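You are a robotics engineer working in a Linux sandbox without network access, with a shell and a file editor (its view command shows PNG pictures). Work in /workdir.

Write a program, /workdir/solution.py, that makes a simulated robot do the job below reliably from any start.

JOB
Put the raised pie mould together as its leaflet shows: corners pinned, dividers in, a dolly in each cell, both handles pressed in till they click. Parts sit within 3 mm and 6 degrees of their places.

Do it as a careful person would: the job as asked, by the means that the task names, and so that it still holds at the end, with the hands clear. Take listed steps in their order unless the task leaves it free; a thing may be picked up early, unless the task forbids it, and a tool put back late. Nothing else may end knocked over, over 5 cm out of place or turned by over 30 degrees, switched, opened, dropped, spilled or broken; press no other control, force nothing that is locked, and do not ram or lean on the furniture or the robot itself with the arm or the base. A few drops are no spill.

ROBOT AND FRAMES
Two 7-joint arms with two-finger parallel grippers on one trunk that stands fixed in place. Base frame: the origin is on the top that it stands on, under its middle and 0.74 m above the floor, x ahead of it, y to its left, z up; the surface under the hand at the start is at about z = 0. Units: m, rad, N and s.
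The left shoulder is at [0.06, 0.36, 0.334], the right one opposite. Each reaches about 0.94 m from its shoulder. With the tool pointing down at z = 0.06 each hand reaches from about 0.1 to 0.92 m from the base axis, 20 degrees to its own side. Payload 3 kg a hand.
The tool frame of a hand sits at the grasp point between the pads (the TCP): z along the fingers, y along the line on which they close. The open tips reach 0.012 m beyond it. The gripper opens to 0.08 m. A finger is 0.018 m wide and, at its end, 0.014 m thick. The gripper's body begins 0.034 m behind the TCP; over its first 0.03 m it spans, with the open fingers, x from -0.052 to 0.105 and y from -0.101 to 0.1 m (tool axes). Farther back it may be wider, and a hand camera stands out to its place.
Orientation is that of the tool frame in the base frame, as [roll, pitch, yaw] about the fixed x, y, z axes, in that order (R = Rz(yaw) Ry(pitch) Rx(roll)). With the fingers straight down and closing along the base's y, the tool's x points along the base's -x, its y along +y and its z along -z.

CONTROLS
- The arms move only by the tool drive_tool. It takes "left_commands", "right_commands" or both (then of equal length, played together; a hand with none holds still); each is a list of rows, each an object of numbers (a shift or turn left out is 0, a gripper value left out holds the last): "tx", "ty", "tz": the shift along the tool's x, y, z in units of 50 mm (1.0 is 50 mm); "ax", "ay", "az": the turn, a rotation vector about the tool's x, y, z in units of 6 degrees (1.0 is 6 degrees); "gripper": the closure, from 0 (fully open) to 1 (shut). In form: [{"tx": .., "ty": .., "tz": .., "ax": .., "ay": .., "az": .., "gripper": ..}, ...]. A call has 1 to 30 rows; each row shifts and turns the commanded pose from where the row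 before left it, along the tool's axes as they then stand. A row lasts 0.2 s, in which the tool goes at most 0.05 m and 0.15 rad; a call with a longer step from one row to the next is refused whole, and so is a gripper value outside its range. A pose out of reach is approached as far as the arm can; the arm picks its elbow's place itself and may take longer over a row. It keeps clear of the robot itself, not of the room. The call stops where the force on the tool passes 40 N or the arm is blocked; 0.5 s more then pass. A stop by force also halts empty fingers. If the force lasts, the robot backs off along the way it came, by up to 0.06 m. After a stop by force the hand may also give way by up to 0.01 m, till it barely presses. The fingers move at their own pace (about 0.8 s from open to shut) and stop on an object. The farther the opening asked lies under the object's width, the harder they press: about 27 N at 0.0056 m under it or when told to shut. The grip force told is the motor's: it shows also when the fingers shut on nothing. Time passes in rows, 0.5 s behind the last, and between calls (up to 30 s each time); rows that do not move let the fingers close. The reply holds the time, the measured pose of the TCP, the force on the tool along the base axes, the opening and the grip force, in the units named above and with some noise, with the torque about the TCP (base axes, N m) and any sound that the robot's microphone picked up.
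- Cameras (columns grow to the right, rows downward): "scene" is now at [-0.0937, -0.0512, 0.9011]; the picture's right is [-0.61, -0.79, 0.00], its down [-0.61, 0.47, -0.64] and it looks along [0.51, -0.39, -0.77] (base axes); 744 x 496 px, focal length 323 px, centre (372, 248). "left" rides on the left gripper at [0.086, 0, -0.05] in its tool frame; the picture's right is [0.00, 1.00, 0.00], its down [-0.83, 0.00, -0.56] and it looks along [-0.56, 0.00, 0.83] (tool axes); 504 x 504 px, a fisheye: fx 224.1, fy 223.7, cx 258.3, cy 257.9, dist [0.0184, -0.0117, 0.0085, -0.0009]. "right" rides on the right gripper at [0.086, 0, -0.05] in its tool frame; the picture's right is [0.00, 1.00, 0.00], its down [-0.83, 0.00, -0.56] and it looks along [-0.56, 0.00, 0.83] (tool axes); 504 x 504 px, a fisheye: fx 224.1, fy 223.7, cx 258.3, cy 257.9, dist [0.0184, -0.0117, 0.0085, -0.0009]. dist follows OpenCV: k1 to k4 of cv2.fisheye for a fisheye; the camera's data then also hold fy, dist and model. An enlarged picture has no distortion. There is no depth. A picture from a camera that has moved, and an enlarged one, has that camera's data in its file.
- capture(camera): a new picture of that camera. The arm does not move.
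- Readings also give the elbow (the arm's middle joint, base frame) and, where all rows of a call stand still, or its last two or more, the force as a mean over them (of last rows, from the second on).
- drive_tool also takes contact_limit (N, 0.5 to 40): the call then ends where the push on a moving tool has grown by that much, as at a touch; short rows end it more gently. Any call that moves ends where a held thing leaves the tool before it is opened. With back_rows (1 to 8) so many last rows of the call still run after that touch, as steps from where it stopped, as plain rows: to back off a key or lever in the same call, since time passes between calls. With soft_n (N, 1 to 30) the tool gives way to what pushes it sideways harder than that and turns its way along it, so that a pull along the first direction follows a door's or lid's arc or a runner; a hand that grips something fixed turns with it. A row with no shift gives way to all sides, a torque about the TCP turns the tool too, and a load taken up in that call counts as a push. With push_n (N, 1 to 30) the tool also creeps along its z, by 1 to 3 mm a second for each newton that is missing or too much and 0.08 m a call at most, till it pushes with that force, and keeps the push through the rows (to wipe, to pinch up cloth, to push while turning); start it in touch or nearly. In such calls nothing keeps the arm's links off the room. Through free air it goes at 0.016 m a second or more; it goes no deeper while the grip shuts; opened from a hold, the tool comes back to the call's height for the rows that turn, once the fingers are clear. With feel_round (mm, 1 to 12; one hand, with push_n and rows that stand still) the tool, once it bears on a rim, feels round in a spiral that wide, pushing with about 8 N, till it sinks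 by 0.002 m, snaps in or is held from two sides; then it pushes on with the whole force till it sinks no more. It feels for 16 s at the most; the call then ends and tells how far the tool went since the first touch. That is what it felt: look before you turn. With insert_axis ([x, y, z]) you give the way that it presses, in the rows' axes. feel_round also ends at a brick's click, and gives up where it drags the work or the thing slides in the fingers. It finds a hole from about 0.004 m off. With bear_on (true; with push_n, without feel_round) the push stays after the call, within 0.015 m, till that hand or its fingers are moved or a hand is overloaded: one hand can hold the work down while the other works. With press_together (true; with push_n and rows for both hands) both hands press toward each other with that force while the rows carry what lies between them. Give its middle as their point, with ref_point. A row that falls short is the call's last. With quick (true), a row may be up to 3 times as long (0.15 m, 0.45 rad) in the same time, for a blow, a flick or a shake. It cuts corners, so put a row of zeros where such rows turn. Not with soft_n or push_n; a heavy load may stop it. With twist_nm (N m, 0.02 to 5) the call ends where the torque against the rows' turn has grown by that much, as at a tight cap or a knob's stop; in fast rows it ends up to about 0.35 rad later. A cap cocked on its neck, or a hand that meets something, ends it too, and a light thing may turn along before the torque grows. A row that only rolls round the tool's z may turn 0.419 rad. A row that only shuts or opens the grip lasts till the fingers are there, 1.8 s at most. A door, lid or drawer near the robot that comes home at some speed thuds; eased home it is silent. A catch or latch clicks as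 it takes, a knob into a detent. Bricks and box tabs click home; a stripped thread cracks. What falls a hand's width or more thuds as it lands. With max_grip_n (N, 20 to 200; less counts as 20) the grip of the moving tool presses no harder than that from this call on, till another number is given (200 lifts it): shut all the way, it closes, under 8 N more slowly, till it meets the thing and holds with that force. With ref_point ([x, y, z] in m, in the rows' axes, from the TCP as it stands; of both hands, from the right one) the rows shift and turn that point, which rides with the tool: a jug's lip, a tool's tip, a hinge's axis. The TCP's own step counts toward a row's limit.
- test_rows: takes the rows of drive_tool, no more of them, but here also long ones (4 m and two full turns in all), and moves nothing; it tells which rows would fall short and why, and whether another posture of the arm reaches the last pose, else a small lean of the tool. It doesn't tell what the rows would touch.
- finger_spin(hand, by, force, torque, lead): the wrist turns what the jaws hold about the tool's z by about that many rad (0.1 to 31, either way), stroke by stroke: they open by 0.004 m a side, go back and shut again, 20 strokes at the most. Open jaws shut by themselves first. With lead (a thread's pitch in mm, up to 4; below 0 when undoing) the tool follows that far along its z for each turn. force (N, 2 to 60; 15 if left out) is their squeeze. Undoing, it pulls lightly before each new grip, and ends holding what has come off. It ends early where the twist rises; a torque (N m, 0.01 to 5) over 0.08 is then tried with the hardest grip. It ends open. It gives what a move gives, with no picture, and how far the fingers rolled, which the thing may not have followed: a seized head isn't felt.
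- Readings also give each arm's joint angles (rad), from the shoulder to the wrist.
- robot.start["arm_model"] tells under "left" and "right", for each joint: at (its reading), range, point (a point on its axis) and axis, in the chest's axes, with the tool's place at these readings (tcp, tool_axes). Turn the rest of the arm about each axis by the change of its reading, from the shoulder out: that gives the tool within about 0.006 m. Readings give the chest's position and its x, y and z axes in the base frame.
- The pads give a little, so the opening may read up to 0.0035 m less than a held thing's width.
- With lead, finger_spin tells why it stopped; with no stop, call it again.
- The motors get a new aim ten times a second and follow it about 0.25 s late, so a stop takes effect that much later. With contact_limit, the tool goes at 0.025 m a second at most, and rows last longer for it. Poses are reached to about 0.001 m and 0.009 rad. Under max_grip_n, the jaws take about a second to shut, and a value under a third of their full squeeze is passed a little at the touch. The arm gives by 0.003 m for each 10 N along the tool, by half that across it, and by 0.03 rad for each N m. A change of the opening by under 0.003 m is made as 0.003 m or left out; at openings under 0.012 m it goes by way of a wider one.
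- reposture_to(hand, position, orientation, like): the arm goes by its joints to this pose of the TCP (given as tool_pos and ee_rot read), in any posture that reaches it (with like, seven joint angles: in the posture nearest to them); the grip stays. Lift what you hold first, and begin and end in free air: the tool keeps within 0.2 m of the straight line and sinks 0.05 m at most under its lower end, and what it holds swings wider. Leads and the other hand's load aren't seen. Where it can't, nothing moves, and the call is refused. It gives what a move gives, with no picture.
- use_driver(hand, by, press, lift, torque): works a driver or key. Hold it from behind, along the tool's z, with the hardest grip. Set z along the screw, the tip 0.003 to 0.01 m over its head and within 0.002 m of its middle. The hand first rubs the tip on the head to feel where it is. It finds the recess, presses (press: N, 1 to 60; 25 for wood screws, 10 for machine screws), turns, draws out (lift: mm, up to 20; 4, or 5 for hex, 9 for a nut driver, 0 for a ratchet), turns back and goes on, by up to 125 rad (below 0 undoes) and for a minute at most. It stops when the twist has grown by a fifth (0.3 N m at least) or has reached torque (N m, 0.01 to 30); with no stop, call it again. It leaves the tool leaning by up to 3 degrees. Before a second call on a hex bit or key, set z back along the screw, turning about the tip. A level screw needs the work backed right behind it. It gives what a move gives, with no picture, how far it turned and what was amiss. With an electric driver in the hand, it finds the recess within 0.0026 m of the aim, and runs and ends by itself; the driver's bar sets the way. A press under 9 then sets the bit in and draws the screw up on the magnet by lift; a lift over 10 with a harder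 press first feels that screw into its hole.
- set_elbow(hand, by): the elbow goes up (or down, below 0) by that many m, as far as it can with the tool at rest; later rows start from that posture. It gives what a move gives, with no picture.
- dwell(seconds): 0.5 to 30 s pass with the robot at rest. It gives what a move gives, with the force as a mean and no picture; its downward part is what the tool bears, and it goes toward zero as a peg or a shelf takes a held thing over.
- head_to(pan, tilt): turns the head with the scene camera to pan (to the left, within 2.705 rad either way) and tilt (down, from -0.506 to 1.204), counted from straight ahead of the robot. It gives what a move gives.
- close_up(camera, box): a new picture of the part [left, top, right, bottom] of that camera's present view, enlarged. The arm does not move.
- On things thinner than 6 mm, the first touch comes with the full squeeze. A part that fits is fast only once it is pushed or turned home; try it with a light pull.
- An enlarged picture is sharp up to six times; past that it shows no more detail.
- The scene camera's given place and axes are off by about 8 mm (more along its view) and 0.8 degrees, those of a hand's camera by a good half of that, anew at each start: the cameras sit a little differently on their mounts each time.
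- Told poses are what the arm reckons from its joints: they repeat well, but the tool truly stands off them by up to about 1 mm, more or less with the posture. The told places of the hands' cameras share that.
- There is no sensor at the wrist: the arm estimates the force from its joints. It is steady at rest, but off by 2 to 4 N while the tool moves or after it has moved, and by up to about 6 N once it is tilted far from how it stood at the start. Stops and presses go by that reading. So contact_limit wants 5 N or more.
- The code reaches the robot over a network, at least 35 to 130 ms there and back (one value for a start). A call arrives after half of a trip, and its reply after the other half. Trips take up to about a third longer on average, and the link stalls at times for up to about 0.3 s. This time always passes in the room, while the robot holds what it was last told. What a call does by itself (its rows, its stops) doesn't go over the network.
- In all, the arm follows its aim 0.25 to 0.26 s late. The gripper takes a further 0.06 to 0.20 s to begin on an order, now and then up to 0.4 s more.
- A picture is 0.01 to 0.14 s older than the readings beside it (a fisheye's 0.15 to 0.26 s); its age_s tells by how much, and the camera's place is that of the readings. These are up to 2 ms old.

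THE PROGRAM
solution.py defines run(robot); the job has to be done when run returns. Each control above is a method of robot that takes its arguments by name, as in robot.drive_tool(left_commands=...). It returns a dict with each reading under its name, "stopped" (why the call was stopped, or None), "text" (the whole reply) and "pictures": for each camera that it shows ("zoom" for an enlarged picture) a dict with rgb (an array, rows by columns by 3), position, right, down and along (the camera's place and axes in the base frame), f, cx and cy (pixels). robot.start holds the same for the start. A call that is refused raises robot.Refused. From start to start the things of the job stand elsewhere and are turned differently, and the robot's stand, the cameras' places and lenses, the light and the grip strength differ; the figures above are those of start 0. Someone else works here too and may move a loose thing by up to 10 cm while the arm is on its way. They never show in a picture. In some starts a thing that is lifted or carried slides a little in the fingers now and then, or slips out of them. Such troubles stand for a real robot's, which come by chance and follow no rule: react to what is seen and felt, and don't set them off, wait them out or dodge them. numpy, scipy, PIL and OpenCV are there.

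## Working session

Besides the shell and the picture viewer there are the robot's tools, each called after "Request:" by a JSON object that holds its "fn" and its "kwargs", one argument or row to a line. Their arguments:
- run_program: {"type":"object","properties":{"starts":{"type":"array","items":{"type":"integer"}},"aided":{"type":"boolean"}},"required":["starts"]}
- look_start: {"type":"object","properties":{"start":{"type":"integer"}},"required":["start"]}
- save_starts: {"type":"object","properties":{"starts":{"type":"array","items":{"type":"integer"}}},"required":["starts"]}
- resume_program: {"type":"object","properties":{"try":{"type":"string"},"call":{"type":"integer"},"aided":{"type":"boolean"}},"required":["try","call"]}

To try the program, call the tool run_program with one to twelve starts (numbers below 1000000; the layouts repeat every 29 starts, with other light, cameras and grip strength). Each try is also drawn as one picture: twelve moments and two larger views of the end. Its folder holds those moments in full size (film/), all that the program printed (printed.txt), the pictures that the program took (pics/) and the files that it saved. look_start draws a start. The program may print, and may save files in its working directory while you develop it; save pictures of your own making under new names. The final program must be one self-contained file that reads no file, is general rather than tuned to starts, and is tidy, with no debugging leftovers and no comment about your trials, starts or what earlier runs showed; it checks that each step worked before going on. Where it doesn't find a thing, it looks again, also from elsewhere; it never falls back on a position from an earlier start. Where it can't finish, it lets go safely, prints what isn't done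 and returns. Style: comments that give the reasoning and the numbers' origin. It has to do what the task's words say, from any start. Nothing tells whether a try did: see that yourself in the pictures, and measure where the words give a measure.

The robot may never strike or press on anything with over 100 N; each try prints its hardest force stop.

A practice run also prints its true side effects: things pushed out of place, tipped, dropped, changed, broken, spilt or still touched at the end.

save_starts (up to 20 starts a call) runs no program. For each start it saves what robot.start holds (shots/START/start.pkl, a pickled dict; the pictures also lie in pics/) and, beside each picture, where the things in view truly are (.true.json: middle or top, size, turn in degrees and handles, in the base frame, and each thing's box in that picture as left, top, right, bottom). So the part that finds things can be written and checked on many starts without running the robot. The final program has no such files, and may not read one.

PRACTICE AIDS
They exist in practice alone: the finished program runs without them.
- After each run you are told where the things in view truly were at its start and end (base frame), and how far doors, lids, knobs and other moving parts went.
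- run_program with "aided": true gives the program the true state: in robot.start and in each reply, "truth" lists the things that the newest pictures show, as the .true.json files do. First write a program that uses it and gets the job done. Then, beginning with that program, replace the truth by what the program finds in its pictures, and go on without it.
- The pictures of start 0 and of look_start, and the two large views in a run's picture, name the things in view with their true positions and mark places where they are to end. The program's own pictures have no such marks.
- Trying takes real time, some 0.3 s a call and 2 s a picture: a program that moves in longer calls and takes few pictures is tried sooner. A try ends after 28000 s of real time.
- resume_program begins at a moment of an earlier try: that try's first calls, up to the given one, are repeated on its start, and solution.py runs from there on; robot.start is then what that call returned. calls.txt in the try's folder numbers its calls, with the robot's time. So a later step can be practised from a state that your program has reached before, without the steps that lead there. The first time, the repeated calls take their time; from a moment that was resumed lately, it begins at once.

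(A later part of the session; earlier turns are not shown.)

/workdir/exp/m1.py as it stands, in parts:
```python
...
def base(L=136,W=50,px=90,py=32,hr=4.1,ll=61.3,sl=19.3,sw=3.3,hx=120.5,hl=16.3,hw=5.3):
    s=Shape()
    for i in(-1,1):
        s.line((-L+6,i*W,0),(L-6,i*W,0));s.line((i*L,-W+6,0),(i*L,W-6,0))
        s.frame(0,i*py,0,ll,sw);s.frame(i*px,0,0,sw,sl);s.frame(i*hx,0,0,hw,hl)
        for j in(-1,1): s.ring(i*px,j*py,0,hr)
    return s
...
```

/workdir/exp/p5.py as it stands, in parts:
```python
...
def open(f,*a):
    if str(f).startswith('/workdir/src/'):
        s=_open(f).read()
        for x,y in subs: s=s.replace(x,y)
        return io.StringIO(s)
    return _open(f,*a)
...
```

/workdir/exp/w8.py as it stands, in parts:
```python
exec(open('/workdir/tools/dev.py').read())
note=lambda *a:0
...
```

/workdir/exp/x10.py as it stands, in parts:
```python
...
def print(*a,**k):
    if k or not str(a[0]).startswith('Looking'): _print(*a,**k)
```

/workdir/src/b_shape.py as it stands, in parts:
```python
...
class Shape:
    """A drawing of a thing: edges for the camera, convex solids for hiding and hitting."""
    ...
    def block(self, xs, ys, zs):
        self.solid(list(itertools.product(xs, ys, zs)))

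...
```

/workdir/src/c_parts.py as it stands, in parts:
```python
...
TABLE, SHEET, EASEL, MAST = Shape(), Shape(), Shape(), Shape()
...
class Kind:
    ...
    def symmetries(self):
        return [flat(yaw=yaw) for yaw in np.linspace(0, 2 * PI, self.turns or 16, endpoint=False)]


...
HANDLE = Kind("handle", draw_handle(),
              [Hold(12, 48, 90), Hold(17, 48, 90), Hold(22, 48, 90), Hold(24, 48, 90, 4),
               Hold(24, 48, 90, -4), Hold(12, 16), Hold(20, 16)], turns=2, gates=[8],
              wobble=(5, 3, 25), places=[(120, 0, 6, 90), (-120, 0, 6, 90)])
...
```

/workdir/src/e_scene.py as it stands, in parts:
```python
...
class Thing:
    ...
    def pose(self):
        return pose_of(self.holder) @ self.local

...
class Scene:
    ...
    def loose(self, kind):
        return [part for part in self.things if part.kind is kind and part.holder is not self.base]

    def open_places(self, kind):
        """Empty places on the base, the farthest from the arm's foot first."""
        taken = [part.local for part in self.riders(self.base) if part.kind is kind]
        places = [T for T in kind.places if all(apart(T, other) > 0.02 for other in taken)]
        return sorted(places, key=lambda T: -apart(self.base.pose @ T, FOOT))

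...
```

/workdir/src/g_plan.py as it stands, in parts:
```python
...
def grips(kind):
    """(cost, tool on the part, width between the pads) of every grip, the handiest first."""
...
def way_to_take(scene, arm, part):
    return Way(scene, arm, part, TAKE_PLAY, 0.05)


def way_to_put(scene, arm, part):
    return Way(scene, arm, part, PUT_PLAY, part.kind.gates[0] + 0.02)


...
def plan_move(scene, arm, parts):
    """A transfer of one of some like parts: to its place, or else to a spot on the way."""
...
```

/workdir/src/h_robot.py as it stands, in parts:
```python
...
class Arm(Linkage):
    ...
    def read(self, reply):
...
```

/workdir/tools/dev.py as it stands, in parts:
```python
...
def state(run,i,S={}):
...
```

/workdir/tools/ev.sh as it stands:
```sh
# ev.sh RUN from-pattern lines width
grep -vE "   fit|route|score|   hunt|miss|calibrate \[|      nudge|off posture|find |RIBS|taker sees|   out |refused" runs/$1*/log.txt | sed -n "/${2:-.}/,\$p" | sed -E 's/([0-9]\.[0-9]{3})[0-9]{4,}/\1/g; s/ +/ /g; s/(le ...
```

Request:
{"fn": "run_program", "kwargs": {
  "starts": [152,153,154,155,156,157,158,159,160,161,162,163]
}}

```text
start 152: the program ran to its end; ended at 828 s after 447 calls; force stops 0; side effects: none; picture: runs/045_start152/film.png
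truly, at the start (base frame, m): mould base middle [0.276, -0.459, 0.007], turned 81.0 degrees; long mould wall middle [0.421, -0.099, 0.044], turned -91.0 degrees; short mould wall middle [0.362, -0.042, 0.044], turned -91.0 degrees; copper divider middle [0.302, -0.041, 0.048], turned -91.0 degrees; long mould wall middle [0.481, -0.1, 0.044], turned -91.0 degrees; short mould wall middle [0.36, -0.154, 0.044], turned -91.0 degrees; copper divider middle [0.3, -0.153, 0.048], turned -91.0 degrees; corner pin middle [0.435, -0.582, 0.048], turned -85.0 degrees; corner pin middle [0.438, -0.625, 0.048], turned -85.0 degrees; corner pin middle [0.481, -0.577, 0.048], turned -85.0 degrees; corner pin middle [0.484, -0.621, 0.048], turned -85.0 degrees; pie dolly middle [0.14, -0.477, 0.045], turned 169.0 degrees; pie dolly middle [0.459, -0.349, 0.045], turned 58.0 degrees; pie dolly middle [0.14, -0.557, 0.045], turned 161.0 degrees; mould handle middle [0.388, -0.567, 0.043], turned 5.0 degrees; mould handle middle [0.396, -0.648, 0.043], turned 5.0 degrees
truly, at the end (base frame, m): mould base middle [0.276, -0.459, 0.007], turned 81.0 degrees; long mould wall middle [0.307, -0.465, 0.04], turned -99.0 degrees; short mould wall middle [0.261, -0.548, 0.04], turned 171.0 degrees; copper divider middle [0.271, -0.488, 0.053], turned 170.0 degrees; long mould wall middle [0.244, -0.454, 0.04], turned 81.0 degrees; short mould wall middle [0.29, -0.37, 0.04], turned 171.0 degrees; copper divider middle [0.281, -0.431, 0.053], turned 170.0 degrees; corner pin middle [0.322, -0.376, 0.049], turned -121.0 degrees; corner pin middle [0.259, -0.365, 0.049], turned -139.0 degrees; corner pin middle [0.293, -0.554, 0.049], turned -145.0 degrees; corner pin middle [0.229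, -0.543, 0.049], turned -144.0 degrees; pie dolly middle [0.276, -0.459, 0.059], turned -100.0 degrees; pie dolly middle [0.266, -0.519, 0.059], turned -9.0 degrees; pie dolly middle [0.286, -0.4, 0.059], turned -99.0 degrees; mould handle middle [0.256, -0.578, 0.025], turned -99.0 degrees; mould handle middle [0.295, -0.341, 0.025], turned -99.0 degrees
The mould is together: every part is in its place and both handles have clicked.

start 153: the program ran to its end; ended at 856 s after 485 calls; force stops 0; side effects: none; picture: runs/045_start153/film.png
truly, at the start (base frame, m): mould base middle [0.277, -0.462, 0.007], turned -5.0 degrees; long mould wall middle [0.286, -0.164, 0.044], turned -77.0 degrees; short mould wall middle [0.215, -0.123, 0.044], turned -77.0 degrees; copper divider middle [0.157, -0.136, 0.048], turned -77.0 degrees; long mould wall middle [0.345, -0.15, 0.044], turned -77.0 degrees; short mould wall middle [0.24, -0.232, 0.044], turned -77.0 degrees; copper divider middle [0.182, -0.245, 0.048], turned -77.0 degrees; corner pin middle [0.424, -0.619, 0.048], turned -78.0 degrees; corner pin middle [0.432, -0.661, 0.048], turned -78.0 degrees; corner pin middle [0.469, -0.608, 0.048], turned -78.0 degrees; corner pin middle [0.477, -0.651, 0.048], turned -78.0 degrees; pie dolly middle [0.447, -0.326, 0.045], turned -96.0 degrees; pie dolly middle [0.187, -0.609, 0.045], turned 44.0 degrees; pie dolly middle [0.298, -0.665, 0.045], turned 15.0 degrees; mould handle middle [0.376, -0.608, 0.043], turned 12.0 degrees; mould handle middle [0.393, -0.689, 0.043], turned 12.0 degrees
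truly, at the end (base frame, m): mould base middle [0.365, -0.471, 0.007], turned -5.0 degrees; long mould wall middle [0.368, -0.439, 0.04], turned -5.0 degrees; short mould wall middle [0.455, -0.478, 0.04], turned 85.0 degrees; copper divider middle [0.394, -0.473, 0.053], turned 85.0 degrees; long mould wall middle [0.363, -0.503, 0.04], turned 175.0 degrees; short mould wall middle [0.276, -0.464, 0.04], turned -95.0 degrees; copper divider middle [0.337, -0.469, 0.053], turned 86.0 degrees; corner pin middle [0.458, -0.447, 0.049], turned -38.0 degrees; corner pin middle [0.279, -0.432, 0.049], turned -116.0 degrees; corner pin middle [0.453, -0.51, 0.049], turned -50.0 degrees; corner pin middle [0.273, -0.496, 0.049], turned -74.0 degrees; pie dolly middle [0.424, -0.476, 0.059], turned -95.0 degrees; pie dolly middle [0.366, -0.47, 0.059], turned 85.0 degrees; pie dolly middle [0.307, -0.467, 0.059], turned -4.0 degrees; mould handle middle [0.485, -0.481, 0.025], turned -5.0 degrees; mould handle middle [0.246, -0.461, 0.025], turned -5.0 degrees
The mould is together: every part is in its place and both handles have clicked.

start 154: the program ran to its end; ended at 1084 s after 505 calls; force stops 0; side effects: none; picture: runs/045_start154/film.png
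truly, at the start (base frame, m): mould base middle [0.272, -0.398, 0.007], turned 175.0 degrees; long mould wall middle [0.351, -0.081, 0.044], turned -97.0 degrees; short mould wall middle [0.298, -0.018, 0.044], turned -97.0 degrees; copper divider middle [0.238, -0.011, 0.048], turned -97.0 degrees; long mould wall middle [0.41, -0.088, 0.044], turned -97.0 degrees; short mould wall middle [0.285, -0.13, 0.044], turned -97.0 degrees; copper divider middle [0.225, -0.122, 0.048], turned -97.0 degrees; corner pin middle [0.426, -0.525, 0.048], turned -89.0 degrees; corner pin middle [0.426, -0.568, 0.048], turned -89.0 degrees; corner pin middle [0.472, -0.523, 0.048], turned -89.0 degrees; corner pin middle [0.472, -0.567, 0.048], turned -89.0 degrees; pie dolly middle [0.189, -0.534, 0.045], turned -35.0 degrees; pie dolly middle [0.547, -0.598, 0.045], turned -131.0 degrees; pie dolly middle [0.29, -0.564, 0.045], turned -4.0 degrees; mould handle middle [0.381, -0.506, 0.043], turned 1.0 degrees; mould handle middle [0.382, -0.588, 0.043], turned 1.0 degrees
truly, at the end (base frame, m): mould base middle [0.361, -0.422, 0.007], turned -171.0 degrees; long mould wall middle [0.365, -0.454, 0.04], turned -171.0 degrees; short mould wall middle [0.449, -0.408, 0.04], turned 100.0 degrees; copper divider middle [0.389, -0.417, 0.053], turned 99.0 degrees; long mould wall middle [0.355, -0.39, 0.04], turned 9.0 degrees; short mould wall middle [0.271, -0.436, 0.04], turned 99.0 degrees; copper divider middle [0.331, -0.426, 0.053], turned 99.0 degrees; corner pin middle [0.444, -0.377, 0.049], turned -33.0 degrees; corner pin middle [0.266, -0.405, 0.049], turned -149.0 degrees; corner pin middle [0.455, -0.44, 0.049], turned -38.0 degrees; corner pin middle [0.276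, -0.469, 0.049], turned -148.0 degrees; pie dolly middle [0.419, -0.413, 0.059], turned 10.0 degrees; pie dolly middle [0.302, -0.431, 0.059], turned 99.0 degrees; pie dolly middle [0.36, -0.423, 0.059], turned 10.0 degrees; mould handle middle [0.38, -0.505, 0.043], turned 1.0 degrees; mould handle middle [0.479, -0.403, 0.025], turned 9.0 degrees
Looking again, because the hand has no way to move a handle.
Looking again, because the hand has no way to move a handle.
Looking again, because the hand has no way to move a handle.
Looking again, because the hand has no way to move a handle.
Looking again, because the hand has no way to move a handle.
Looking again, because the hand has no way to move a handle.
Looking again, because the hand has no way to move a handle.
Looking again, because the hand has no way to move a handle.
Not finished, because the hand has no way to move a handle. Not in place: 1 x handle.

start 155: the program ran to its end; ended at 1486 s after 660 calls; force stops 0; side effects: none; picture: runs/045_start155/film.png
truly, at the start (base frame, m): mould base middle [0.33, -0.279, 0.007], turned -95.0 degrees; long mould wall middle [0.377, 0.001, 0.044], turned -90.0 degrees; short mould wall middle [0.317, 0.057, 0.044], turned -90.0 degrees; copper divider middle [0.257, 0.058, 0.048], turned -90.0 degrees; long mould wall middle [0.437, 0.001, 0.044], turned -90.0 degrees; short mould wall middle [0.317, -0.055, 0.044], turned -90.0 degrees; copper divider middle [0.257, -0.054, 0.048], turned -90.0 degrees; corner pin middle [0.376, -0.522, 0.048], turned -105.0 degrees; corner pin middle [0.364, -0.564, 0.048], turned -105.0 degrees; corner pin middle [0.421, -0.533, 0.048], turned -105.0 degrees; corner pin middle [0.409,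 -0.575, 0.048], turned -105.0 degrees; pie dolly middle [0.445, -0.368, 0.045], turned -41.0 degrees; pie dolly middle [0.192, -0.238, 0.045], turned -8.0 degrees; pie dolly middle [0.162, -0.491, 0.045], turned -7.0 degrees; mould handle middle [0.337, -0.492, 0.043], turned -15.0 degrees; mould handle middle [0.317, -0.571, 0.043], turned -15.0 degrees
truly, at the end (base frame, m): mould base middle [0.33, -0.279, 0.007], turned -95.0 degrees; long mould wall middle [0.362, -0.281, 0.04], turned -95.0 degrees; short mould wall middle [0.337, -0.189, 0.04], turned 175.0 degrees; copper divider middle [0.257, 0.058, 0.048], turned -90.0 degrees; long mould wall middle [0.298, -0.276, 0.04], turned 85.0 degrees; short mould wall middle [0.322, -0.368, 0.04], turned 175.0 degrees; copper divider middle [0.257, -0.054, 0.048], turned -90.0 degrees; corner pin middle [0.369, -0.191, 0.049], turned -50.0 degrees; corner pin middle [0.305, -0.186, 0.049], turned -48.0 degrees; corner pin middle [0.513, -0.321, 0.005], turned -12.0 degrees; corner pin middle [0.354, -0.371, 0.049], turned -116.0 degrees; pie dolly middle [0.445, -0.368, 0.045], turned -41.0 degrees; pie dolly middle [0.192, -0.238, 0.045], turned -8.0 degrees; pie dolly middle [0.162, -0.491, 0.045], turned -7.0 degrees; mould handle middle [0.337, -0.491, 0.043], turned -15.0 degrees; mould handle middle [0.316, -0.571, 0.043], turned -15.0 degrees
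Looking again, because the arm was stopped on its way.
Looking again, because the hand has no way to get at the pin.
Looking again, because the pin lies where the hand has no grip on it.
Looking again, because the pin lies where the hand has no grip on it.
Looking again, because the pin lies where the hand has no grip on it.
Looking again, because the pin lies where the hand has no grip on it.
Looking again, because the pin lies where the hand has no grip on it.
Looking again, because the pin lies where the hand has no grip on it.
Looking again, because the pin lies where the hand has no grip on it.
Not finished, because the pin lies where the hand has no grip on it. Not in place: 1 x pin, 2 x divider, 3 x dolly, 2 x handle.

start 156: the program ran to its end; ended at 1329 s after 583 calls; force stops 0; side effects: none; picture: runs/045_start156/film.png
truly, at the start (base frame, m): mould base middle [0.289, -0.246, 0.007], turned -8.0 degrees; long mould wall middle [0.381, -0.005, 0.044], turned -81.0 degrees; short mould wall middle [0.313, 0.04, 0.044], turned -81.0 degrees; copper divider middle [0.254, 0.031, 0.048], turned -81.0 degrees; long mould wall middle [0.44, 0.005, 0.044], turned -81.0 degrees; short mould wall middle [0.331, -0.07, 0.044], turned -81.0 degrees; copper divider middle [0.272, -0.08, 0.048], turned -81.0 degrees; corner pin middle [0.334, -0.545, 0.048], turned -82.0 degrees; corner pin middle [0.339, -0.588, 0.048], turned -82.0 degrees; corner pin middle [0.38, -0.538, 0.048], turned -82.0 degrees; corner pin middle [0.385, -0.581, 0.048], turned -82.0 degrees; pie dolly middle [0.214, -0.535, 0.045], turned -5.0 degrees; pie dolly middle [0.334, -0.375, 0.045], turned 173.0 degrees; pie dolly middle [0.445, -0.449, 0.045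], turned -99.0 degrees; mould handle middle [0.287, -0.532, 0.043], turned 8.0 degrees; mould handle middle [0.298, -0.613, 0.043], turned 8.0 degrees
truly, at the end (base frame, m): mould base middle [0.362, -0.259, 0.007], turned -8.0 degrees; long mould wall middle [0.357, -0.291, 0.04], turned 172.0 degrees; short mould wall middle [0.451, -0.272, 0.04], turned -98.0 degrees; copper divider middle [0.39, -0.264, 0.053], turned -98.0 degrees; long mould wall middle [0.366, -0.227, 0.04], turned -8.0 degrees; short mould wall middle [0.273, -0.247, 0.04], turned 82.0 degrees; copper divider middle [0.332, -0.256, 0.053], turned -98.0 degrees; corner pin middle [0.446, -0.303, 0.049], turned -50.0 degrees; corner pin middle [0.268, -0.278, 0.049], turned -119.0 degrees; corner pin middle [0.455, -0.24, 0.049], turned -53.0 degrees; corner pin middle [0.277, -0.215, 0.049], turned -53.0 degrees; pie dolly middle [0.361, -0.26, 0.059], turned -8.0 degrees; pie dolly middle [0.304, -0.251, 0.059], turned -8.0 degrees; pie dolly middle [0.419, -0.267, 0.059], turned -98.0 degrees; mould handle middle [0.481, -0.276, 0.025], turned -8.0 degrees; mould handle middle [0.298, -0.613, 0.043], turned 8.0 degrees
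Looking again, because the dolly has slipped out of the fingers.
Looking again, because the hand has no way to move a handle.
Looking again, because the hand has no way to move a handle.
Looking again, because the hand has no way to move a handle.
Looking again, because the hand has no way to move a handle.
Looking again, because the hand has no way to move a handle.
Looking again, because the hand has no way to move a handle.
Looking again, because the hand has no way to move a handle.
Looking again, because the hand has no way to move a handle.
Not finished, because the hand has no way to move a handle. Not in place: 1 x handle.

start 157: the program ran to its end; ended at 914 s after 494 calls; force stops 0; side effects: none; picture: runs/045_start157/film.png
truly, at the start (base frame, m): mould base middle [0.148, -0.677, 0.007], turned 118.0 degrees; long mould wall middle [0.346, -0.211, 0.044], turned -93.0 degrees; short mould wall middle [0.29, -0.152, 0.044], turned -93.0 degrees; copper divider middle [0.23, -0.149, 0.048], turned -93.0 degrees; long mould wall middle [0.406, -0.215, 0.044], turned -93.0 degrees; short mould wall middle [0.283, -0.264, 0.044], turned -93.0 degrees; copper divider middle [0.224, -0.261, 0.048], turned -93.0 degrees; corner pin middle [0.39, -0.731, 0.048], turned -91.0 degrees; corner pin middle [0.388, -0.774, 0.048], turned -91.0 degrees; corner pin middle [0.436, -0.731, 0.048], turned -91.0 degrees; corner pin middle [0.435, -0.774, 0.048], turned -91.0 degrees; pie dolly middle [0.259, -0.456, 0.045], turned 167.0 degrees; pie dolly middle [0.326, -0.545, 0.045], turned 99.0 degrees; pie dolly middle [0.398, -0.636, 0.045], turned -147.0 degrees; mould handle middle [0.345, -0.71, 0.043], turned -1.0 degrees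; mould handle middle [0.344, -0.792, 0.043], turned -1.0 degrees
truly, at the end (base frame, m): mould base middle [0.152, -0.681, 0.007], turned 131.0 degrees; long mould wall middle [0.128, -0.702, 0.04], turned 131.0 degrees; short mould wall middle [0.211, -0.749, 0.04], turned -139.0 degrees; copper divider middle [0.17, -0.703, 0.053], turned 41.0 degrees; long mould wall middle [0.176, -0.66, 0.04], turned -49.0 degrees; short mould wall middle [0.093, -0.614, 0.04], turned -139.0 degrees; copper divider middle [0.132, -0.66, 0.053], turned 41.0 degrees; corner pin middle [0.187, -0.77, 0.049], turned -93.0 degrees; corner pin middle [0.068, -0.634, 0.049], turned 110.0 degrees; corner pin middle [0.235, -0.728, 0.049], turned -119.0 degrees; corner pin middle [0.117, -0.593, 0.049], turned -160.0 degrees; pie dolly middle [0.191, -0.727, 0.059], turned 131.0 degrees; pie dolly middle [0.153, -0.683, 0.059], turned 41.0 degrees; pie dolly middle [0.113, -0.638, 0.059], turned -138.0 degrees; mould handle middle [0.231, -0.771, 0.025], turned -49.0 degrees; mould handle middle [0.073, -0.591, 0.025], turned 131.0 degrees
Looking again, because the base is not where it was.
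Looking again, because the arm has no free way.
The mould is together: every part is in its place and both handles have clicked.

start 158: the program ran to its end; ended at 924 s after 494 calls; force stops 0; side effects: none; picture: runs/045_start158/film.png
truly, at the start (base frame, m): mould base middle [0.318, -0.467, 0.007], turned -9.0 degrees; long mould wall middle [0.323, -0.184, 0.044], turned -87.0 degrees; short mould wall middle [0.26, -0.132, 0.044], turned -87.0 degrees; copper divider middle [0.2, -0.135, 0.048], turned -87.0 degrees; long mould wall middle [0.383, -0.181, 0.044], turned -87.0 degrees; short mould wall middle [0.266, -0.244, 0.044], turned -87.0 degrees; copper divider middle [0.206, -0.247, 0.048], turned -87.0 degrees; corner pin middle [0.32, -0.668, 0.048], turned -126.0 degrees; corner pin middle [0.294, -0.702, 0.048], turned -126.0 degrees; corner pin middle [0.358, -0.694, 0.048], turned -126.0 degrees; corner pin middle [0.331, -0.729, 0.048], turned -126.0 degrees; pie dolly middle [0.163, -0.612, 0.045], turned 56.0 degrees; pie dolly middle [0.134, -0.749, 0.045], turned 114.0 degrees; pie dolly middle [0.506, -0.765, 0.045], turned 19.0 degrees; mould handle middle [0.295, -0.626, 0.043], turned -36.0 degrees; mould handle middle [0.247, -0.692, 0.043], turned -36.0 degrees
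truly, at the end (base frame, m): mould base middle [0.321, -0.529, 0.007], turned -9.0 degrees; long mould wall middle [0.326, -0.497, 0.04], turned -9.0 degrees; short mould wall middle [0.41, -0.543, 0.04], turned 81.0 degrees; copper divider middle [0.349, -0.532, 0.053], turned 81.0 degrees; long mould wall middle [0.316, -0.56, 0.04], turned 171.0 degrees; short mould wall middle [0.232, -0.514, 0.04], turned 81.0 degrees; copper divider middle [0.291, -0.525, 0.053], turned 81.0 degrees; corner pin middle [0.405, -0.574, 0.049], turned -140.0 degrees; corner pin middle [0.227, -0.546, 0.049], turned -8.0 degrees; corner pin middle [0.414, -0.511, 0.049], turned -105.0 degrees; corner pin middle [0.237, -0.483, 0.049], turned -144.0 degrees; pie dolly middle [0.378, -0.538, 0.059], turned 82.0 degrees; pie dolly middle [0.32, -0.528, 0.059], turned 171.0 degrees; pie dolly middle [0.262, -0.519, 0.059], turned -99.0 degrees; mould handle middle [0.202, -0.51, 0.025], turned -9.0 degrees; mould handle middle [0.439, -0.547, 0.025], turned -9.0 degrees
Looking again, because the base is not where it was.
The mould is together: every part is in its place and both handles have clicked.

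start 159: the program ran to its end; ended at 791 s after 434 calls; force stops 0; side effects: none; picture: runs/045_start159/film.png
truly, at the start (base frame, m): mould base middle [0.241, -0.177, 0.007], turned -174.0 degrees; long mould wall middle [0.394, 0.104, 0.044], turned -82.0 degrees; short mould wall middle [0.327, 0.151, 0.044], turned -82.0 degrees; copper divider middle [0.267, 0.142, 0.048], turned -82.0 degrees; long mould wall middle [0.454, 0.113, 0.044], turned -82.0 degrees; short mould wall middle [0.343, 0.04, 0.044], turned -82.0 degrees; copper divider middle [0.284, 0.031, 0.048], turned -82.0 degrees; corner pin middle [0.439, -0.403, 0.048], turned -97.0 degrees; corner pin middle [0.433, -0.446, 0.048], turned -97.0 degrees; corner pin middle [0.485, -0.408, 0.048], turned -97.0 degrees; corner pin middle [0.479, -0.451, 0.048], turned -97.0 degrees; pie dolly middle [0.444, -0.546, 0.045], turned -127.0 degrees; pie dolly middle [0.281, -0.368, 0.045], turned -146.0 degrees; pie dolly middle [0.252, -0.457, 0.045], turned -77.0 degrees; mould handle middle [0.397, -0.378, 0.043], turned -7.0 degrees; mould handle middle [0.387, -0.459, 0.043], turned -7.0 degrees
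truly, at the end (base frame, m): mould base middle [0.346, -0.167, 0.007], turned -174.0 degrees; long mould wall middle [0.35, -0.199, 0.04], turned -174.0 degrees; short mould wall middle [0.436, -0.157, 0.04], turned -85.0 degrees; copper divider middle [0.376, -0.163, 0.053], turned -84.0 degrees; long mould wall middle [0.343, -0.135, 0.04], turned 6.0 degrees; short mould wall middle [0.257, -0.176, 0.04], turned 96.0 degrees; copper divider middle [0.318, -0.17, 0.053], turned -84.0 degrees; corner pin middle [0.433, -0.125, 0.049], turned 51.0 degrees; corner pin middle [0.254, -0.144, 0.049], turned -16.0 degrees; corner pin middle [0.439, -0.189, 0.049], turned -34.0 degrees; corner pin middle [0.261, -0.208, 0.049], turned -85.0 degrees; pie dolly middle [0.287, -0.172, 0.059], turned -175.0 degrees; pie dolly middle [0.406, -0.16, 0.059], turned -174.0 degrees; pie dolly middle [0.347, -0.167, 0.059], turned -83.0 degrees; mould handle middle [0.466, -0.154, 0.025], turned 6.0 degrees; mould handle middle [0.227, -0.179, 0.025], turned -174.0 degrees
The mould is together: every part is in its place and both handles have clicked.

start 160: the program ran to its end; ended at 736 s after 443 calls; force stops 0; side effects: none; picture: runs/045_start160/film.png
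truly, at the start (base frame, m): mould base middle [0.33, -0.205, 0.007], turned -90.0 degrees; long mould wall middle [0.362, 0.055, 0.044], turned -88.0 degrees; short mould wall middle [0.3, 0.109, 0.044], turned -88.0 degrees; copper divider middle [0.24, 0.106, 0.048], turned -88.0 degrees; long mould wall middle [0.422, 0.057, 0.044], turned -88.0 degrees; short mould wall middle [0.304, -0.003, 0.044], turned -88.0 degrees; copper divider middle [0.244, -0.006, 0.048], turned -88.0 degrees; corner pin middle [0.364, -0.46, 0.048], turned -89.0 degrees; corner pin middle [0.364, -0.503, 0.048], turned -89.0 degrees; corner pin middle [0.41, -0.458, 0.048], turned -89.0 degrees; corner pin middle [0.41, -0.502, 0.048], turned -89.0 degrees; pie dolly middle [0.166, -0.47, 0.045], turned 171.0 degrees; pie dolly middle [0.2, -0.24, 0.045], turned -16.0 degrees; pie dolly middle [0.435, -0.256, 0.045], turned -82.0 degrees; mould handle middle [0.319, -0.442, 0.043], turned 1.0 degrees; mould handle middle [0.32, -0.524, 0.043], turned 1.0 degrees
truly, at the end (base frame, m): mould base middle [0.33, -0.205, 0.007], turned -90.0 degrees; long mould wall middle [0.298, -0.205, 0.04], turned 90.0 degrees; short mould wall middle [0.331, -0.115, 0.04], turned 180.0 degrees; copper divider middle [0.33, -0.175, 0.053], turned -180.0 degrees; long mould wall middle [0.362, -0.205, 0.04], turned -90.0 degrees; short mould wall middle [0.33, -0.295, 0.04], turned -180.0 degrees; copper divider middle [0.33, -0.233, 0.053], turned -180.0 degrees; corner pin middle [0.298, -0.114, 0.049], turned -45.0 degrees; corner pin middle [0.298, -0.295, 0.049], turned -134.0 degrees; corner pin middle [0.362, -0.114, 0.049], turned -45.0 degrees; corner pin middle [0.362, -0.295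, 0.049], turned -135.0 degrees; pie dolly middle [0.331, -0.263, 0.059], turned 90.0 degrees; pie dolly middle [0.33, -0.145, 0.059], turned 0.0 degrees; pie dolly middle [0.331, -0.204, 0.059], turned -1.0 degrees; mould handle middle [0.33, -0.085, 0.025], turned 90.0 degrees; mould handle middle [0.33, -0.325, 0.025], turned -90.0 degrees
The mould is together: every part is in its place and both handles have clicked.

start 161: the program ran to its end; ended at 760 s after 430 calls; force stops 0; side effects: none; picture: runs/045_start161/film.png
truly, at the start (base frame, m): mould base middle [0.35, -0.507, 0.007], turned -100.0 degrees; long mould wall middle [0.328, -0.232, 0.044], turned -95.0 degrees; short mould wall middle [0.273, -0.171, 0.044], turned -95.0 degrees; copper divider middle [0.214, -0.165, 0.048], turned -95.0 degrees; long mould wall middle [0.388, -0.237, 0.044], turned -95.0 degrees; short mould wall middle [0.263, -0.282, 0.044], turned -95.0 degrees; copper divider middle [0.203, -0.277, 0.048], turned -95.0 degrees; corner pin middle [0.397, -0.739, 0.048], turned -110.0 degrees; corner pin middle [0.381, -0.779, 0.048], turned -110.0 degrees; corner pin middle [0.441, -0.754, 0.048], turned -110.0 degrees; corner pin middle [0.425, -0.795, 0.048], turned -110.0 degrees; pie dolly middle [0.155, -0.585, 0.045], turned 146.0 degrees; pie dolly middle [0.051, -0.735, 0.045], turned 131.0 degrees; pie dolly middle [0.189, -0.458, 0.045], turned -39.0 degrees; mould handle middle [0.362, -0.705, 0.043], turned -20.0 degrees; mould handle middle [0.333, -0.782, 0.043], turned -20.0 degrees
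truly, at the end (base frame, m): mould base middle [0.346, -0.506, 0.007], turned -101.0 degrees; long mould wall middle [0.377, -0.512, 0.04], turned -101.0 degrees; short mould wall middle [0.329, -0.594, 0.04], turned 169.0 degrees; copper divider middle [0.34, -0.535, 0.053], turned 169.0 degrees; long mould wall middle [0.314, -0.5, 0.04], turned 79.0 degrees; short mould wall middle [0.362, -0.418, 0.04], turned 169.0 degrees; copper divider middle [0.351, -0.477, 0.053], turned 169.0 degrees; corner pin middle [0.361, -0.601, 0.049], turned -40.0 degrees; corner pin middle [0.298, -0.589, 0.049], turned 130.0 degrees; corner pin middle [0.393, -0.423, 0.049], turned -146.0 degrees; corner pin middle [0.331, -0.412, 0.049], turned -148.0 degrees; pie dolly middle [0.346, -0.507, 0.059], turned -100.0 degrees; pie dolly middle [0.357, -0.448, 0.059], turned 169.0 degrees; pie dolly middle [0.335, -0.564, 0.059], turned -101.0 degrees; mould handle middle [0.324, -0.624, 0.025], turned -101.0 degrees; mould handle middle [0.368, -0.388, 0.025], turned -101.0 degrees
Looking again, because the arm has no free way.
The mould is together: every part is in its place and both handles have clicked.

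start 162: the program ran to its end; ended at 870 s after 481 calls; force stops 0; side effects: none; picture: runs/045_start162/film.png
truly, at the start (base frame, m): mould base middle [0.294, -0.469, 0.007], turned -172.0 degrees; long mould wall middle [0.31, -0.204, 0.044], turned -94.0 degrees; short mould wall middle [0.254, -0.144, 0.044], turned -94.0 degrees; copper divider middle [0.194, -0.141, 0.048], turned -94.0 degrees; long mould wall middle [0.37, -0.208, 0.044], turned -94.0 degrees; short mould wall middle [0.247, -0.256, 0.044], turned -94.0 degrees; copper divider middle [0.187, -0.252, 0.048], turned -94.0 degrees; corner pin middle [0.412, -0.736, 0.048], turned -77.0 degrees; corner pin middle [0.421, -0.778, 0.048], turned -77.0 degrees; corner pin middle [0.457, -0.725, 0.048], turned -77.0 degrees; corner pin middle [0.466, -0.768, 0.048], turned -77.0 degrees; pie dolly middle [0.146, -0.768, 0.045], turned 165.0 degrees; pie dolly middle [0.131, -0.61, 0.045], turned 151.0 degrees; pie dolly middle [0.293, -0.791, 0.045], turned -38.0 degrees; mould handle middle [0.364, -0.727, 0.043], turned 13.0 degrees; mould handle middle [0.382, -0.807, 0.043], turned 13.0 degrees
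truly, at the end (base frame, m): mould base middle [0.355, -0.459, 0.007], turned -173.0 degrees; long mould wall middle [0.359, -0.491, 0.04], turned -173.0 degrees; short mould wall middle [0.444, -0.447, 0.04], turned 97.0 degrees; copper divider middle [0.383, -0.455, 0.053], turned 97.0 degrees; long mould wall middle [0.35, -0.427, 0.04], turned 7.0 degrees; short mould wall middle [0.265, -0.471, 0.04], turned 98.0 degrees; copper divider middle [0.325, -0.462, 0.053], turned 97.0 degrees; corner pin middle [0.439, -0.416, 0.049], turned -37.0 degrees; corner pin middle [0.261, -0.439, 0.049], turned -151.0 degrees; corner pin middle [0.448, -0.479, 0.049], turned -36.0 degrees; corner pin middle [0.269, -0.503, 0.049], turned -124.0 degrees; pie dolly middle [0.354, -0.458, 0.059], turned -173.0 degrees; pie dolly middle [0.412, -0.452, 0.059], turned -172.0 degrees; pie dolly middle [0.296, -0.467, 0.059], turned -82.0 degrees; mould handle middle [0.474, -0.443, 0.025], turned 8.0 degrees; mould handle middle [0.236, -0.474, 0.025], turned 8.0 degrees
Looking again, because the base did not slide freely.
Looking again, because the dolly is not where it was.
The mould is together: every part is in its place and both handles have clicked.

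start 163: the program ran to its end; ended at 860 s after 496 calls; force stops 0; side effects: none; picture: runs/045_start163/film.png
truly, at the start (base frame, m): mould base middle [0.353, -0.497, 0.007], turned -179.0 degrees; long mould wall middle [0.259, -0.141, 0.044], turned -121.0 degrees; short mould wall middle [0.236, -0.063, 0.044], turned -121.0 degrees; copper divider middle [0.184, -0.032, 0.048], turned -121.0 degrees; long mould wall middle [0.31, -0.172, 0.044], turned -121.0 degrees; short mould wall middle [0.179, -0.159, 0.044], turned -121.0 degrees; copper divider middle [0.127, -0.129, 0.048], turned -121.0 degrees; corner pin middle [0.434, -0.656, 0.048], turned -101.0 degrees; corner pin middle [0.424, -0.699, 0.048], turned -101.0 degrees; corner pin middle [0.479, -0.664, 0.048], turned -101.0 degrees; corner pin middle [0.47, -0.707, 0.048], turned -101.0 degrees; pie dolly middle [0.141, -0.486, 0.045], turned 12.0 degrees; pie dolly middle [0.312, -0.333, 0.045], turned 36.0 degrees; mould handle middle [0.393, -0.629, 0.043], turned -11.0 degrees; mould handle middle [0.378, -0.709, 0.043], turned -11.0 degrees; pie mould leaflet middle [0.618, -0.356, 0.133], turned -89.0 degrees
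truly, at the end (base frame, m): mould base middle [0.366, -0.497, 0.007], turned -179.0 degrees; long mould wall middle [0.367, -0.529, 0.04], turned -179.0 degrees; short mould wall middle [0.456, -0.495, 0.04], turned 91.0 degrees; copper divider middle [0.396, -0.495, 0.053], turned 91.0 degrees; long mould wall middle [0.366, -0.464, 0.04], turned 1.0 degrees; short mould wall middle [0.276, -0.498, 0.04], turned 91.0 degrees; copper divider middle [0.338, -0.497, 0.053], turned 91.0 degrees; corner pin middle [0.457, -0.528, 0.049], turned -44.0 degrees; corner pin middle [0.277, -0.53, 0.049], turned 70.0 degrees; corner pin middle [0.456, -0.463, 0.049], turned -89.0 degrees; corner pin middle [0.276, -0.466, 0.049], turned -178.0 degrees; pie dolly middle [0.367, -0.496, 0.059], turned 91.0 degrees; pie dolly middle [0.426, -0.495, 0.059], turned 1.0 degrees; pie dolly middle [0.307, -0.497, 0.059], turned 1.0 degrees; mould handle middle [0.486, -0.495, 0.025], turned 1.0 degrees; mould handle middle [0.246, -0.499, 0.025], turned 1.0 degrees
Looking again, because the handle did not come out freely.
The mould is together: every part is in its place and both handles have clicked.
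```

```bash
cd /workdir; for s in 154 156; do echo == $s; grep -E "^.{0,8}(tow|MOVE handle)" runs/045_start$s/log.txt | cut -c1-200 | head; done; echo == 155; sh tools/ev.sh 045_start155 "MOVE pin" 60 150
```

```text
== 154
[12] tow 37.878453301874515 [-0.09  0.  ] 1.8017965518199312e-17
[14]    towed [-4.   0.6  1. ] 0.004 [-0.001  0.     0.   ]
[27] tow 10.1282739163753 [-0.     0.015] 0.29999999999999977
[29]    towed [ 0.2 -0.1 -0.7] 0.0042 [ 0.     0.    -0.001]
[86] MOVE handle base [-0.12  0.  ] cost 4.1 lean 0.30 [-0.2 -0.1 -0.4  2.5 -0.2  1.  -0.4] [ 0.   0.  -0.1  2.4 -0.1  1.  -0.2] t 678.7
[92] tow 30 None None
[92] tow 30 None None
[95] tow 30 None None
[98] tow 30 None None
[101] tow 30 None None
== 156
[12] tow 8.536526473661684 [-0.075 -0.   ] -4.880931746668089e-17
[14]    towed [-1.   1.3 -0.4] 0.004 [-0.     0.    -0.001]
[27] tow 1.6229400218611056 None None
[113] MOVE handle base [-0.12  0.  ] cost 4.9 lean 0.30 [-1.7 -1.1  1.3  2.8  0.8  1.2 -1.4] [-1.5 -0.8  1.6  2.4  0.9  1.3 -0.3] t 906.2
[119] tow 30 None None
[119] tow 30 None None
[122] tow 30 None None
[125] tow 30 None None
[128] tow 30 None None
[131] tow 30 None None
== 155
[30] MOVE pin base [-0.09 0.032] cost 2.1 lean 0.20 t 207.9
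[32] gap 0.0137 [0.1 1.1 0.4]
[35] seat [-0.049 -0.151 9.876] [-0.1 -0.2 -0.4]
[35] patted 0.000 [ 0.3 -0.1 2.7]
[35] MOVE pin base [-0.09 -0.032] cost 2.5 lean 0.45 t 259.0
[37] gap 0.0137 [-1.5 -0.4 0.3]
[37] HEARD heard: thud 289.3
[37] STOP stopped (right hand): the held thing left the tool; the commanded pose is now the measured one [ 0.6 -0.4 -1.1] 0.0
[37] TROUBLE the arm was stopped on its way
[43] SEEK pin [ 0.309 -0.18 0.047] [0.005 0.03 1. ] 0 0
[46] SEEK pin [ 0.51 -0.184 0.006] [-0.99 -0.122 0.075] 0.568 160.260
[49] MOVE pin base [-0.09 -0.032] cost 2.5 lean 0.45 t 353.5
[51] gap 0.0137 [-0.8 0.2 -0.5]
[54] seat [ 0.155 -0.373 9.267] [-0.2 0.3 0.4]
[54] patted 0.000 [-0.9 -0.6 6.1]
[54] MOVE pin base [0.09 0.032] cost 2.1 lean 0.30 t 405.9
[56] gap 0.0137 [ 0.4 -0.1 -0.6]
[59] seat [ 0.061 -0.807 9.848] [-1.4 0.9 -0.7]
[59] patted 0.000 [-0.4 0.7 0.8]
[59] NUDGE pin [ 0.504 -0.119 0.003] [ 0. -0.062] [ 0.364 -0.05 -0.93 ]
[66] SEEK pin [ 0.291 -0.366 0.043] [0.006 0.032 0.999] 0 0
[69] SEEK pin [ 0.511 -0.237 0.005] [0.946 0.318 0.071] 0.491 130.516
[72] NUDGE pin [ 0.501 -0.172 0.003] [ 0.003 -0.036] [ 0.118 -0.004 -0.993]
[79] SEEK pin [ 0.293 -0.362 0.047] [0.007 0.01 1. ] 0.318 12.610
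[82] SEEK pin [ 0.513 -0.264 0.003] [ 0.983 -0.151 0.103] 0.528 142.277
[85] NUDGE pin [ 0.507 -0.2 0.003] [ 0.003 -0.048] [ 0.509 -0.179 -0.842]
[92] SEEK pin [ 0.291 -0.367 0.041] [-0.027 -0.038 0.999] 0 0
[95] SEEK pin [ 0.504 -0.304 0.004] [-0.202 -0.977 0.067] 0.519 144.298
[95] NUDGE pin [ 0.495 -0.242 0.003] [ 0.012 -0.013] [ 0.175 0.004 -0.985]
[102] SEEK pin [ 0.504 -0.308 0.004] [ 0.951 -0.294 0.098] 0.548 159.502
[102] NUDGE pin [ 0.493 -0.295 0.006] [ 0.006 -0.044] [-0.177 -0.01 -0.984]
[109] SEEK pin [ 0.509 -0.311 0.005] [-0.864 -0.5 0.064] 0.585 172.111
[109] NUDGE pin [ 0.498 -0.245 0.003] [ 0.009 -0.018] [ 0.331 0.133 -0.934]
[116] SEEK pin [ 0.294 -0.36 0.048] [-0.016 0.014 1. ] 0 0
[119] SEEK pin [ 0.509 -0.316 0.005] [-0.911 -0.406 0.077] 0.571 158.026
[122] NUDGE pin [ 0.486 -0.255 0.005] [ 0.007 -0.031] [ 0.137 0.021 -0.99 ]
[129] SEEK pin [ 0.332 -0.383 0.023] [ 0.922 -0.115 0.369] 0 0
[132] SEEK pin [ 0.512 -0.321 0.004] [ 0.657 -0.751 0.063] 0.553 151.085
[132] TROUBLE the hand has no way to get at the pin
[138] SEEK pin [ 0.512 -0.321 0.005] [ 0.657 -0.751 0.071] 0.547 150.002
[138] TROUBLE the pin lies where the hand has no grip on it
[144] SEEK pin [ 0.512 -0.321 0.005] [ 0.99 -0.115 0.078] 0.594 165.396
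[147] TROUBLE the pin lies where the hand has no grip on it
[153] SEEK pin [ 0.513 -0.321 0.006] [ 0.99 -0.114 0.082] 0.499 138.856
[153] TROUBLE the pin lies where the hand has no grip on it
[159] SEEK pin [ 0.513 -0.321 0.005] [ 0.987 -0.144 0.077] 0.490 126.478
[162] TROUBLE the pin lies where the hand has no grip on it
[168] SEEK pin [ 0.512 -0.32 0.001] [ 0.959 -0.24 0.151] 0.503 117.603
[171] TROUBLE the pin lies where the hand has no grip on it
[177] SEEK pin [ 0.513 -0.321 0.006] [ 0.991 -0.113 0.069] 0.508 138.714
[177] TROUBLE the pin lies where the hand has no grip on it
[183] SEEK pin [ 0.512 -0.321 0.004] [-0.194 -0.979 0.066] 0.496 146.465
[183] TROUBLE the pin lies where the hand has no grip on it
[189] SEEK pin [ 0.513 -0.321 0.005] [ 0.996 -0.034 0.084] 0.497 126.030
[195] GAVE UP the pin lies where the hand has no grip on it
[196] cpu 730.696
```

```bash
cd /workdir && for s in 157 158 161 162 163; do echo == $s; sh tools/ev.sh 045_start$s . 1000 130 | grep -B4 -A1 TROUBLE; done
```

```text
== 157
[24] seat [-4.072 -1.101 0.229] [2.1 0.2 1. ]
[26] tow 8.500 [-0. -0.] 0.449
[28] gap 0.0041 [ 1.7 -0.5 0.5]
[28] towed [ 0. 1.3 -0.3] 0.0072 [ 0. -0. 0.]
[29] TROUBLE the base is not where it was
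[33] tow 1.922 None None
--
[59] MOVE divider base [0.029 0. ] cost 2.4 lean 0.60 t 484.3
[61] gap 0.0029 [-0.2 0.7 1.8]
[64] seat [ 0.244 -0.335 -1.077] [0.8 1.4 2.2]
[65] MOVE divider base [-0.029 0. ] cost 6.2 lean 0.60 t 526.9
[65] TROUBLE the arm has no free way
[69] MOVE divider base [-0.029 0. ] cost 5.9 lean 0.60 t 553.7
== 158
[89] HEARD heard: snap 774.9
[89] FEEL time: 774.9 right joints allow a turn about the tool's z of: [2.967, -4.014] the right tool went since the first touch: 
[89] STOP stopped in row 2 (right hand): it sank and bears again, or is held from two sides; the commanded pose is now the measure
[89] seat [-0.551 2.838 -2.764] [-1.6 -1.2 1.7]
[90] TROUBLE the base is not where it was
[95] patted 0.000 [-3.5 -0.2 0.4]
== 161
[52] MOVE divider base [0.029 0. ] cost 3.0 lean 0.60 t 406.8
[54] gap 0.003 [-1.4 2.3 1.3]
[57] seat [-0.364 0.333 -0.984] [-0.3 1.1 1.9]
[58] MOVE divider base [-0.029 0. ] cost 7.8 lean 0.80 t 448.9
[58] TROUBLE the arm has no free way
[62] MOVE divider base [-0.029 0. ] cost 7.7 lean 0.80 t 477.6
== 162
[12] seat [-0.545 -0.352 -1.855] [ 0.4 -1.9 1.1]
[13] tow 7.846 [-0.09 0. ] -9.213e-17
[15] gap 0.0038 [-0.1 1. -0.1]
[15] towed [ 1.1 0.5 -0.5] 0.0038 [0. 0. 0.]
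[16] TROUBLE the base did not slide freely
[20] tow 1.449 None None
--
[70] MOVE dolly base [-0.059 0. ] cost 2.4 lean 0.60 t 553.5
[72] gap 0.0269 [1.4 0.6 0.6]
[75] seat [-0.494 0.281 -0.536] [2.1 0.2 0.6]
[76] MOVE dolly base [0. 0.] cost 2.1 lean 0.45 t 599.9
[77] TROUBLE the dolly is not where it was
[81] MOVE dolly base [0. 0.] cost 2.1 lean 0.45 t 625.9
== 163
[83] seat [ 0.611 -0.025 -0.787] [-0.7 -0.1 -0.6]
[84] MOVE handle base [0.12 0. ] cost 4.4 lean 0.30 t 647.3
[86] gap 0.048 [-0.6 -1. -0.1]
[86] STOP stopped in row 2 (right hand): the held thing left the tool; the commanded pose is now the measured one [ 0.1 -0.3 -2.3]
[86] TROUBLE the handle did not come out freely
[93] SEEK handle [ 0.394 -0.628 0.043] [-0.008 0.016 1. ] 0.513 104.134
```

```bash
cd /workdir && cat > exp/w9.py <<'EOF'
exec(open('/workdir/tools/dev.py').read())
note=lambda *a:0
full=list(MAST.boxes)
old=Shape();old.block((-110, 80), (-28, 28), (0, 102));old.block((-120, 0), (-18, 18), (0, 1000))
for run,i in ('045_start154',94),('045_start156',121):
    for name,b in ('new',full),('old',old.boxes),('nohead',full[:3]):
        MAST.boxes=b
        sc,a,S=state(run,i);part=sc.loose(HANDLE)[0]
        p=plan_move(sc,a,[part])
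        print(run,name,p and (round(p.cost,1),p.holder and p.holder.name,p.over_part.round(1),p.over_place.round(1)))
        putting=way_to_put(sc,a,part);T=sc.base.pose@sc.open_places(HANDLE)[0]
        n=[(round(np.arcsin(g[2,0]),2),putting(T@s@g,w)) for c,g,w in grips(HANDLE) for s in HANDLE.symmetries()]
        n=[(l,c.min().round(1),q[c.argmin()].round(1)) for l,(q,c) in n if len(c)]
        print('   puts',len(n),T[:2,3],n[:3])
        taking=way_to_take(sc,a,part)
        n=[(round(np.arcsin(g[2,0]),2),taking(part.pose@g,w)) for c,g,w in grips(HANDLE)]
        n=[(l,c.min().round(1),q[c.argmin()].round(1)) for l,(q,c) in n if len(c)]
        print('   takes',len(n),n[:3])
EOF
OMP_NUM_THREADS=1 python exp/w9.py; grep -h "MOVE handle" runs/*_start{9,38,67,96,125,11,40,127}/log.txt 2>/dev/null | cut -c1-170 | tail -12
```

```text
045_start154 new None
   puts 0 [ 0.241 -0.441] []
   takes 22 [(np.float64(0.2), np.float64(0.3), array([ 1.3,  1.3, -1.8,  2.7,  1.3,  1.6,  0.2])), (np.float64(0.0), np.float64(0.6), array([-1.7, -1.1,  1.4,  2.8,  1.2,  1.2, -2.8])), (np.float64(0.3), np.float64(0.3), array([-0.6, -0.2,  0.1,  2.8,  0.4,  0.8,  0.8]))]
045_start154 old None
   puts 0 [ 0.241 -0.441] []
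   takes 22 [(np.float64(0.2), np.float64(0.3), array([ 1.3,  1.3, -1.8,  2.7,  1.3,  1.6,  0.2])), (np.float64(0.0), np.float64(0.6), array([-1.7, -1.1,  1.4,  2.8,  1.2,  1.2, -2.8])), (np.float64(0.3), np.float64(0.3), array([-0.6, -0.2,  0.1,  2.8,  0.4,  0.8,  0.8]))]
045_start154 nohead None
   puts 0 [ 0.241 -0.441] []
   takes 22 [(np.float64(0.2), np.float64(0.3), array([ 1.3,  1.3, -1.8,  2.7,  1.3,  1.6,  0.2])), (np.float64(0.0), np.float64(0.6), array([-1.7, -1.1,  1.4,  2.8,  1.2,  1.2, -2.8])), (np.float64(0.3), np.float64(0.3), array([-0.6, -0.2,  0.1,  2.8,  0.4,  0.8,  0.8]))]
045_start156 new None
   puts 0 [ 0.242 -0.242] []
   takes 15 [(np.float64(0.0), np.float64(1.3), array([ 1.1,  1.1, -1.8,  2.8,  1.2,  1.2, -0.2])), (np.float64(-0.1), np.float64(0.8), array([-2. , -1.4,  1.4,  2.8,  1.4,  1.3, -0.2])), (np.float64(-0.2), np.float64(0.7), array([ 1.2,  1.5, -1.7,  2.9,  1.5,  1.3, -0.2]))]
045_start156 old (np.float64(3.9), 'block', array([-1.9, -1.5,  1.5,  2.9,  1.5,  1.3, -0.2]), array([-2. , -1.5,  1.3,  2.8,  1.3,  1.8, -3.4]))
   puts 2 [ 0.242 -0.242] [(np.float64(-0.1), np.float64(3.3), array([ 0.9,  0.1, -0. ,  2.8,  2.7, -0.2, -1.7])), (np.float64(-0.1), np.float64(3.3), array([ 0.9,  0.1, -0. ,  2.8,  2.7, -0.2, -1.7]))]
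   takes 15 [(np.float64(0.0), np.float64(1.3), array([ 1.1,  1.1, -1.8,  2.8,  1.2,  1.2, -0.2])), (np.float64(-0.1), np.float64(0.8), array([-2. , -1.4,  1.4,  2.8,  1.4,  1.3, -0.2])), (np.float64(-0.2), np.float64(0.7), array([ 1.2,  1.5, -1.7,  2.9,  1.5,  1.3, -0.2]))]
045_start156 nohead (np.float64(3.9), 'block', array([-1.9, -1.5,  1.5,  2.9,  1.5,  1.3, -0.2]), array([-2. , -1.5,  1.3,  2.8,  1.3,  1.8, -3.4]))
   puts 2 [ 0.242 -0.242] [(np.float64(-0.1), np.float64(3.3), array([ 0.9,  0.1, -0. ,  2.8,  2.7, -0.2, -1.7])), (np.float64(-0.1), np.float64(3.3), array([ 0.9,  0.1, -0. ,  2.8,  2.7, -0.2, -1.7]))]
   takes 15 [(np.float64(0.0), np.float64(1.3), array([ 1.1,  1.1, -1.8,  2.8,  1.2,  1.2, -0.2])), (np.float64(-0.1), np.float64(0.8), array([-2. , -1.4,  1.4,  2.8,  1.4,  1.3, -0.2])), (np.float64(-0.2), np.float64(0.7), array([ 1.2,  1.5, -1.7,  2.9,  1.5,  1.3, -0.2]))]
[92] MOVE handle base [0.12 0.  ] cost 10.5 lean -0.20 [ 1.2  0.9 -1.8  2.7  1.3  1.  -1.5] [ 0.2 -0.  -0.3  3.   2.4  0.  -2.5] t 617.2
[53] MOVE handle block [ 0.041 -0.047] cost 0.8 lean 0.20 [ 0.9 -0.  -0.1  2.1  0.3  1.2  0.9] [-0.2 -0.1 -0.5  2.7  0.1  0.7  0.8] t 1014.5
[59] MOVE handle base [-0.12  0.  ] cost 4.3 lean 0.30 [-0.3 -0.1 -0.3  2.6 -0.2  1.  -0.4] [-0.1  0.1 -0.   2.4 -0.1  1.  -0.1] t 1048.3
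[96] MOVE handle base [0.12 0.  ] cost 1.9 lean 0.45 [-1.7 -1.   1.4  2.8  0.7  1.2 -1.2] [-1.6 -1.1  1.6  2.3  1.   1.7 -0.5] t 575.2
[101] MOVE handle block [-0.041 -0.047] cost 3.0 lean -0.20 [-1.9 -1.4  1.4  2.9  1.4  1.2 -0.2] [-0.2  0.1 -0.1  2.7  2.6 -0.3 -1.6] t 610.0
[110] MOVE handle base [-0.12  0.  ] cost 7.3 lean -0.10 [ 1.6  1.  -2.   2.9  0.9  1.1  1.8] [ 1.2  0.1 -0.2  2.9  2.7 -0.2 -1.4] t 660.5
```

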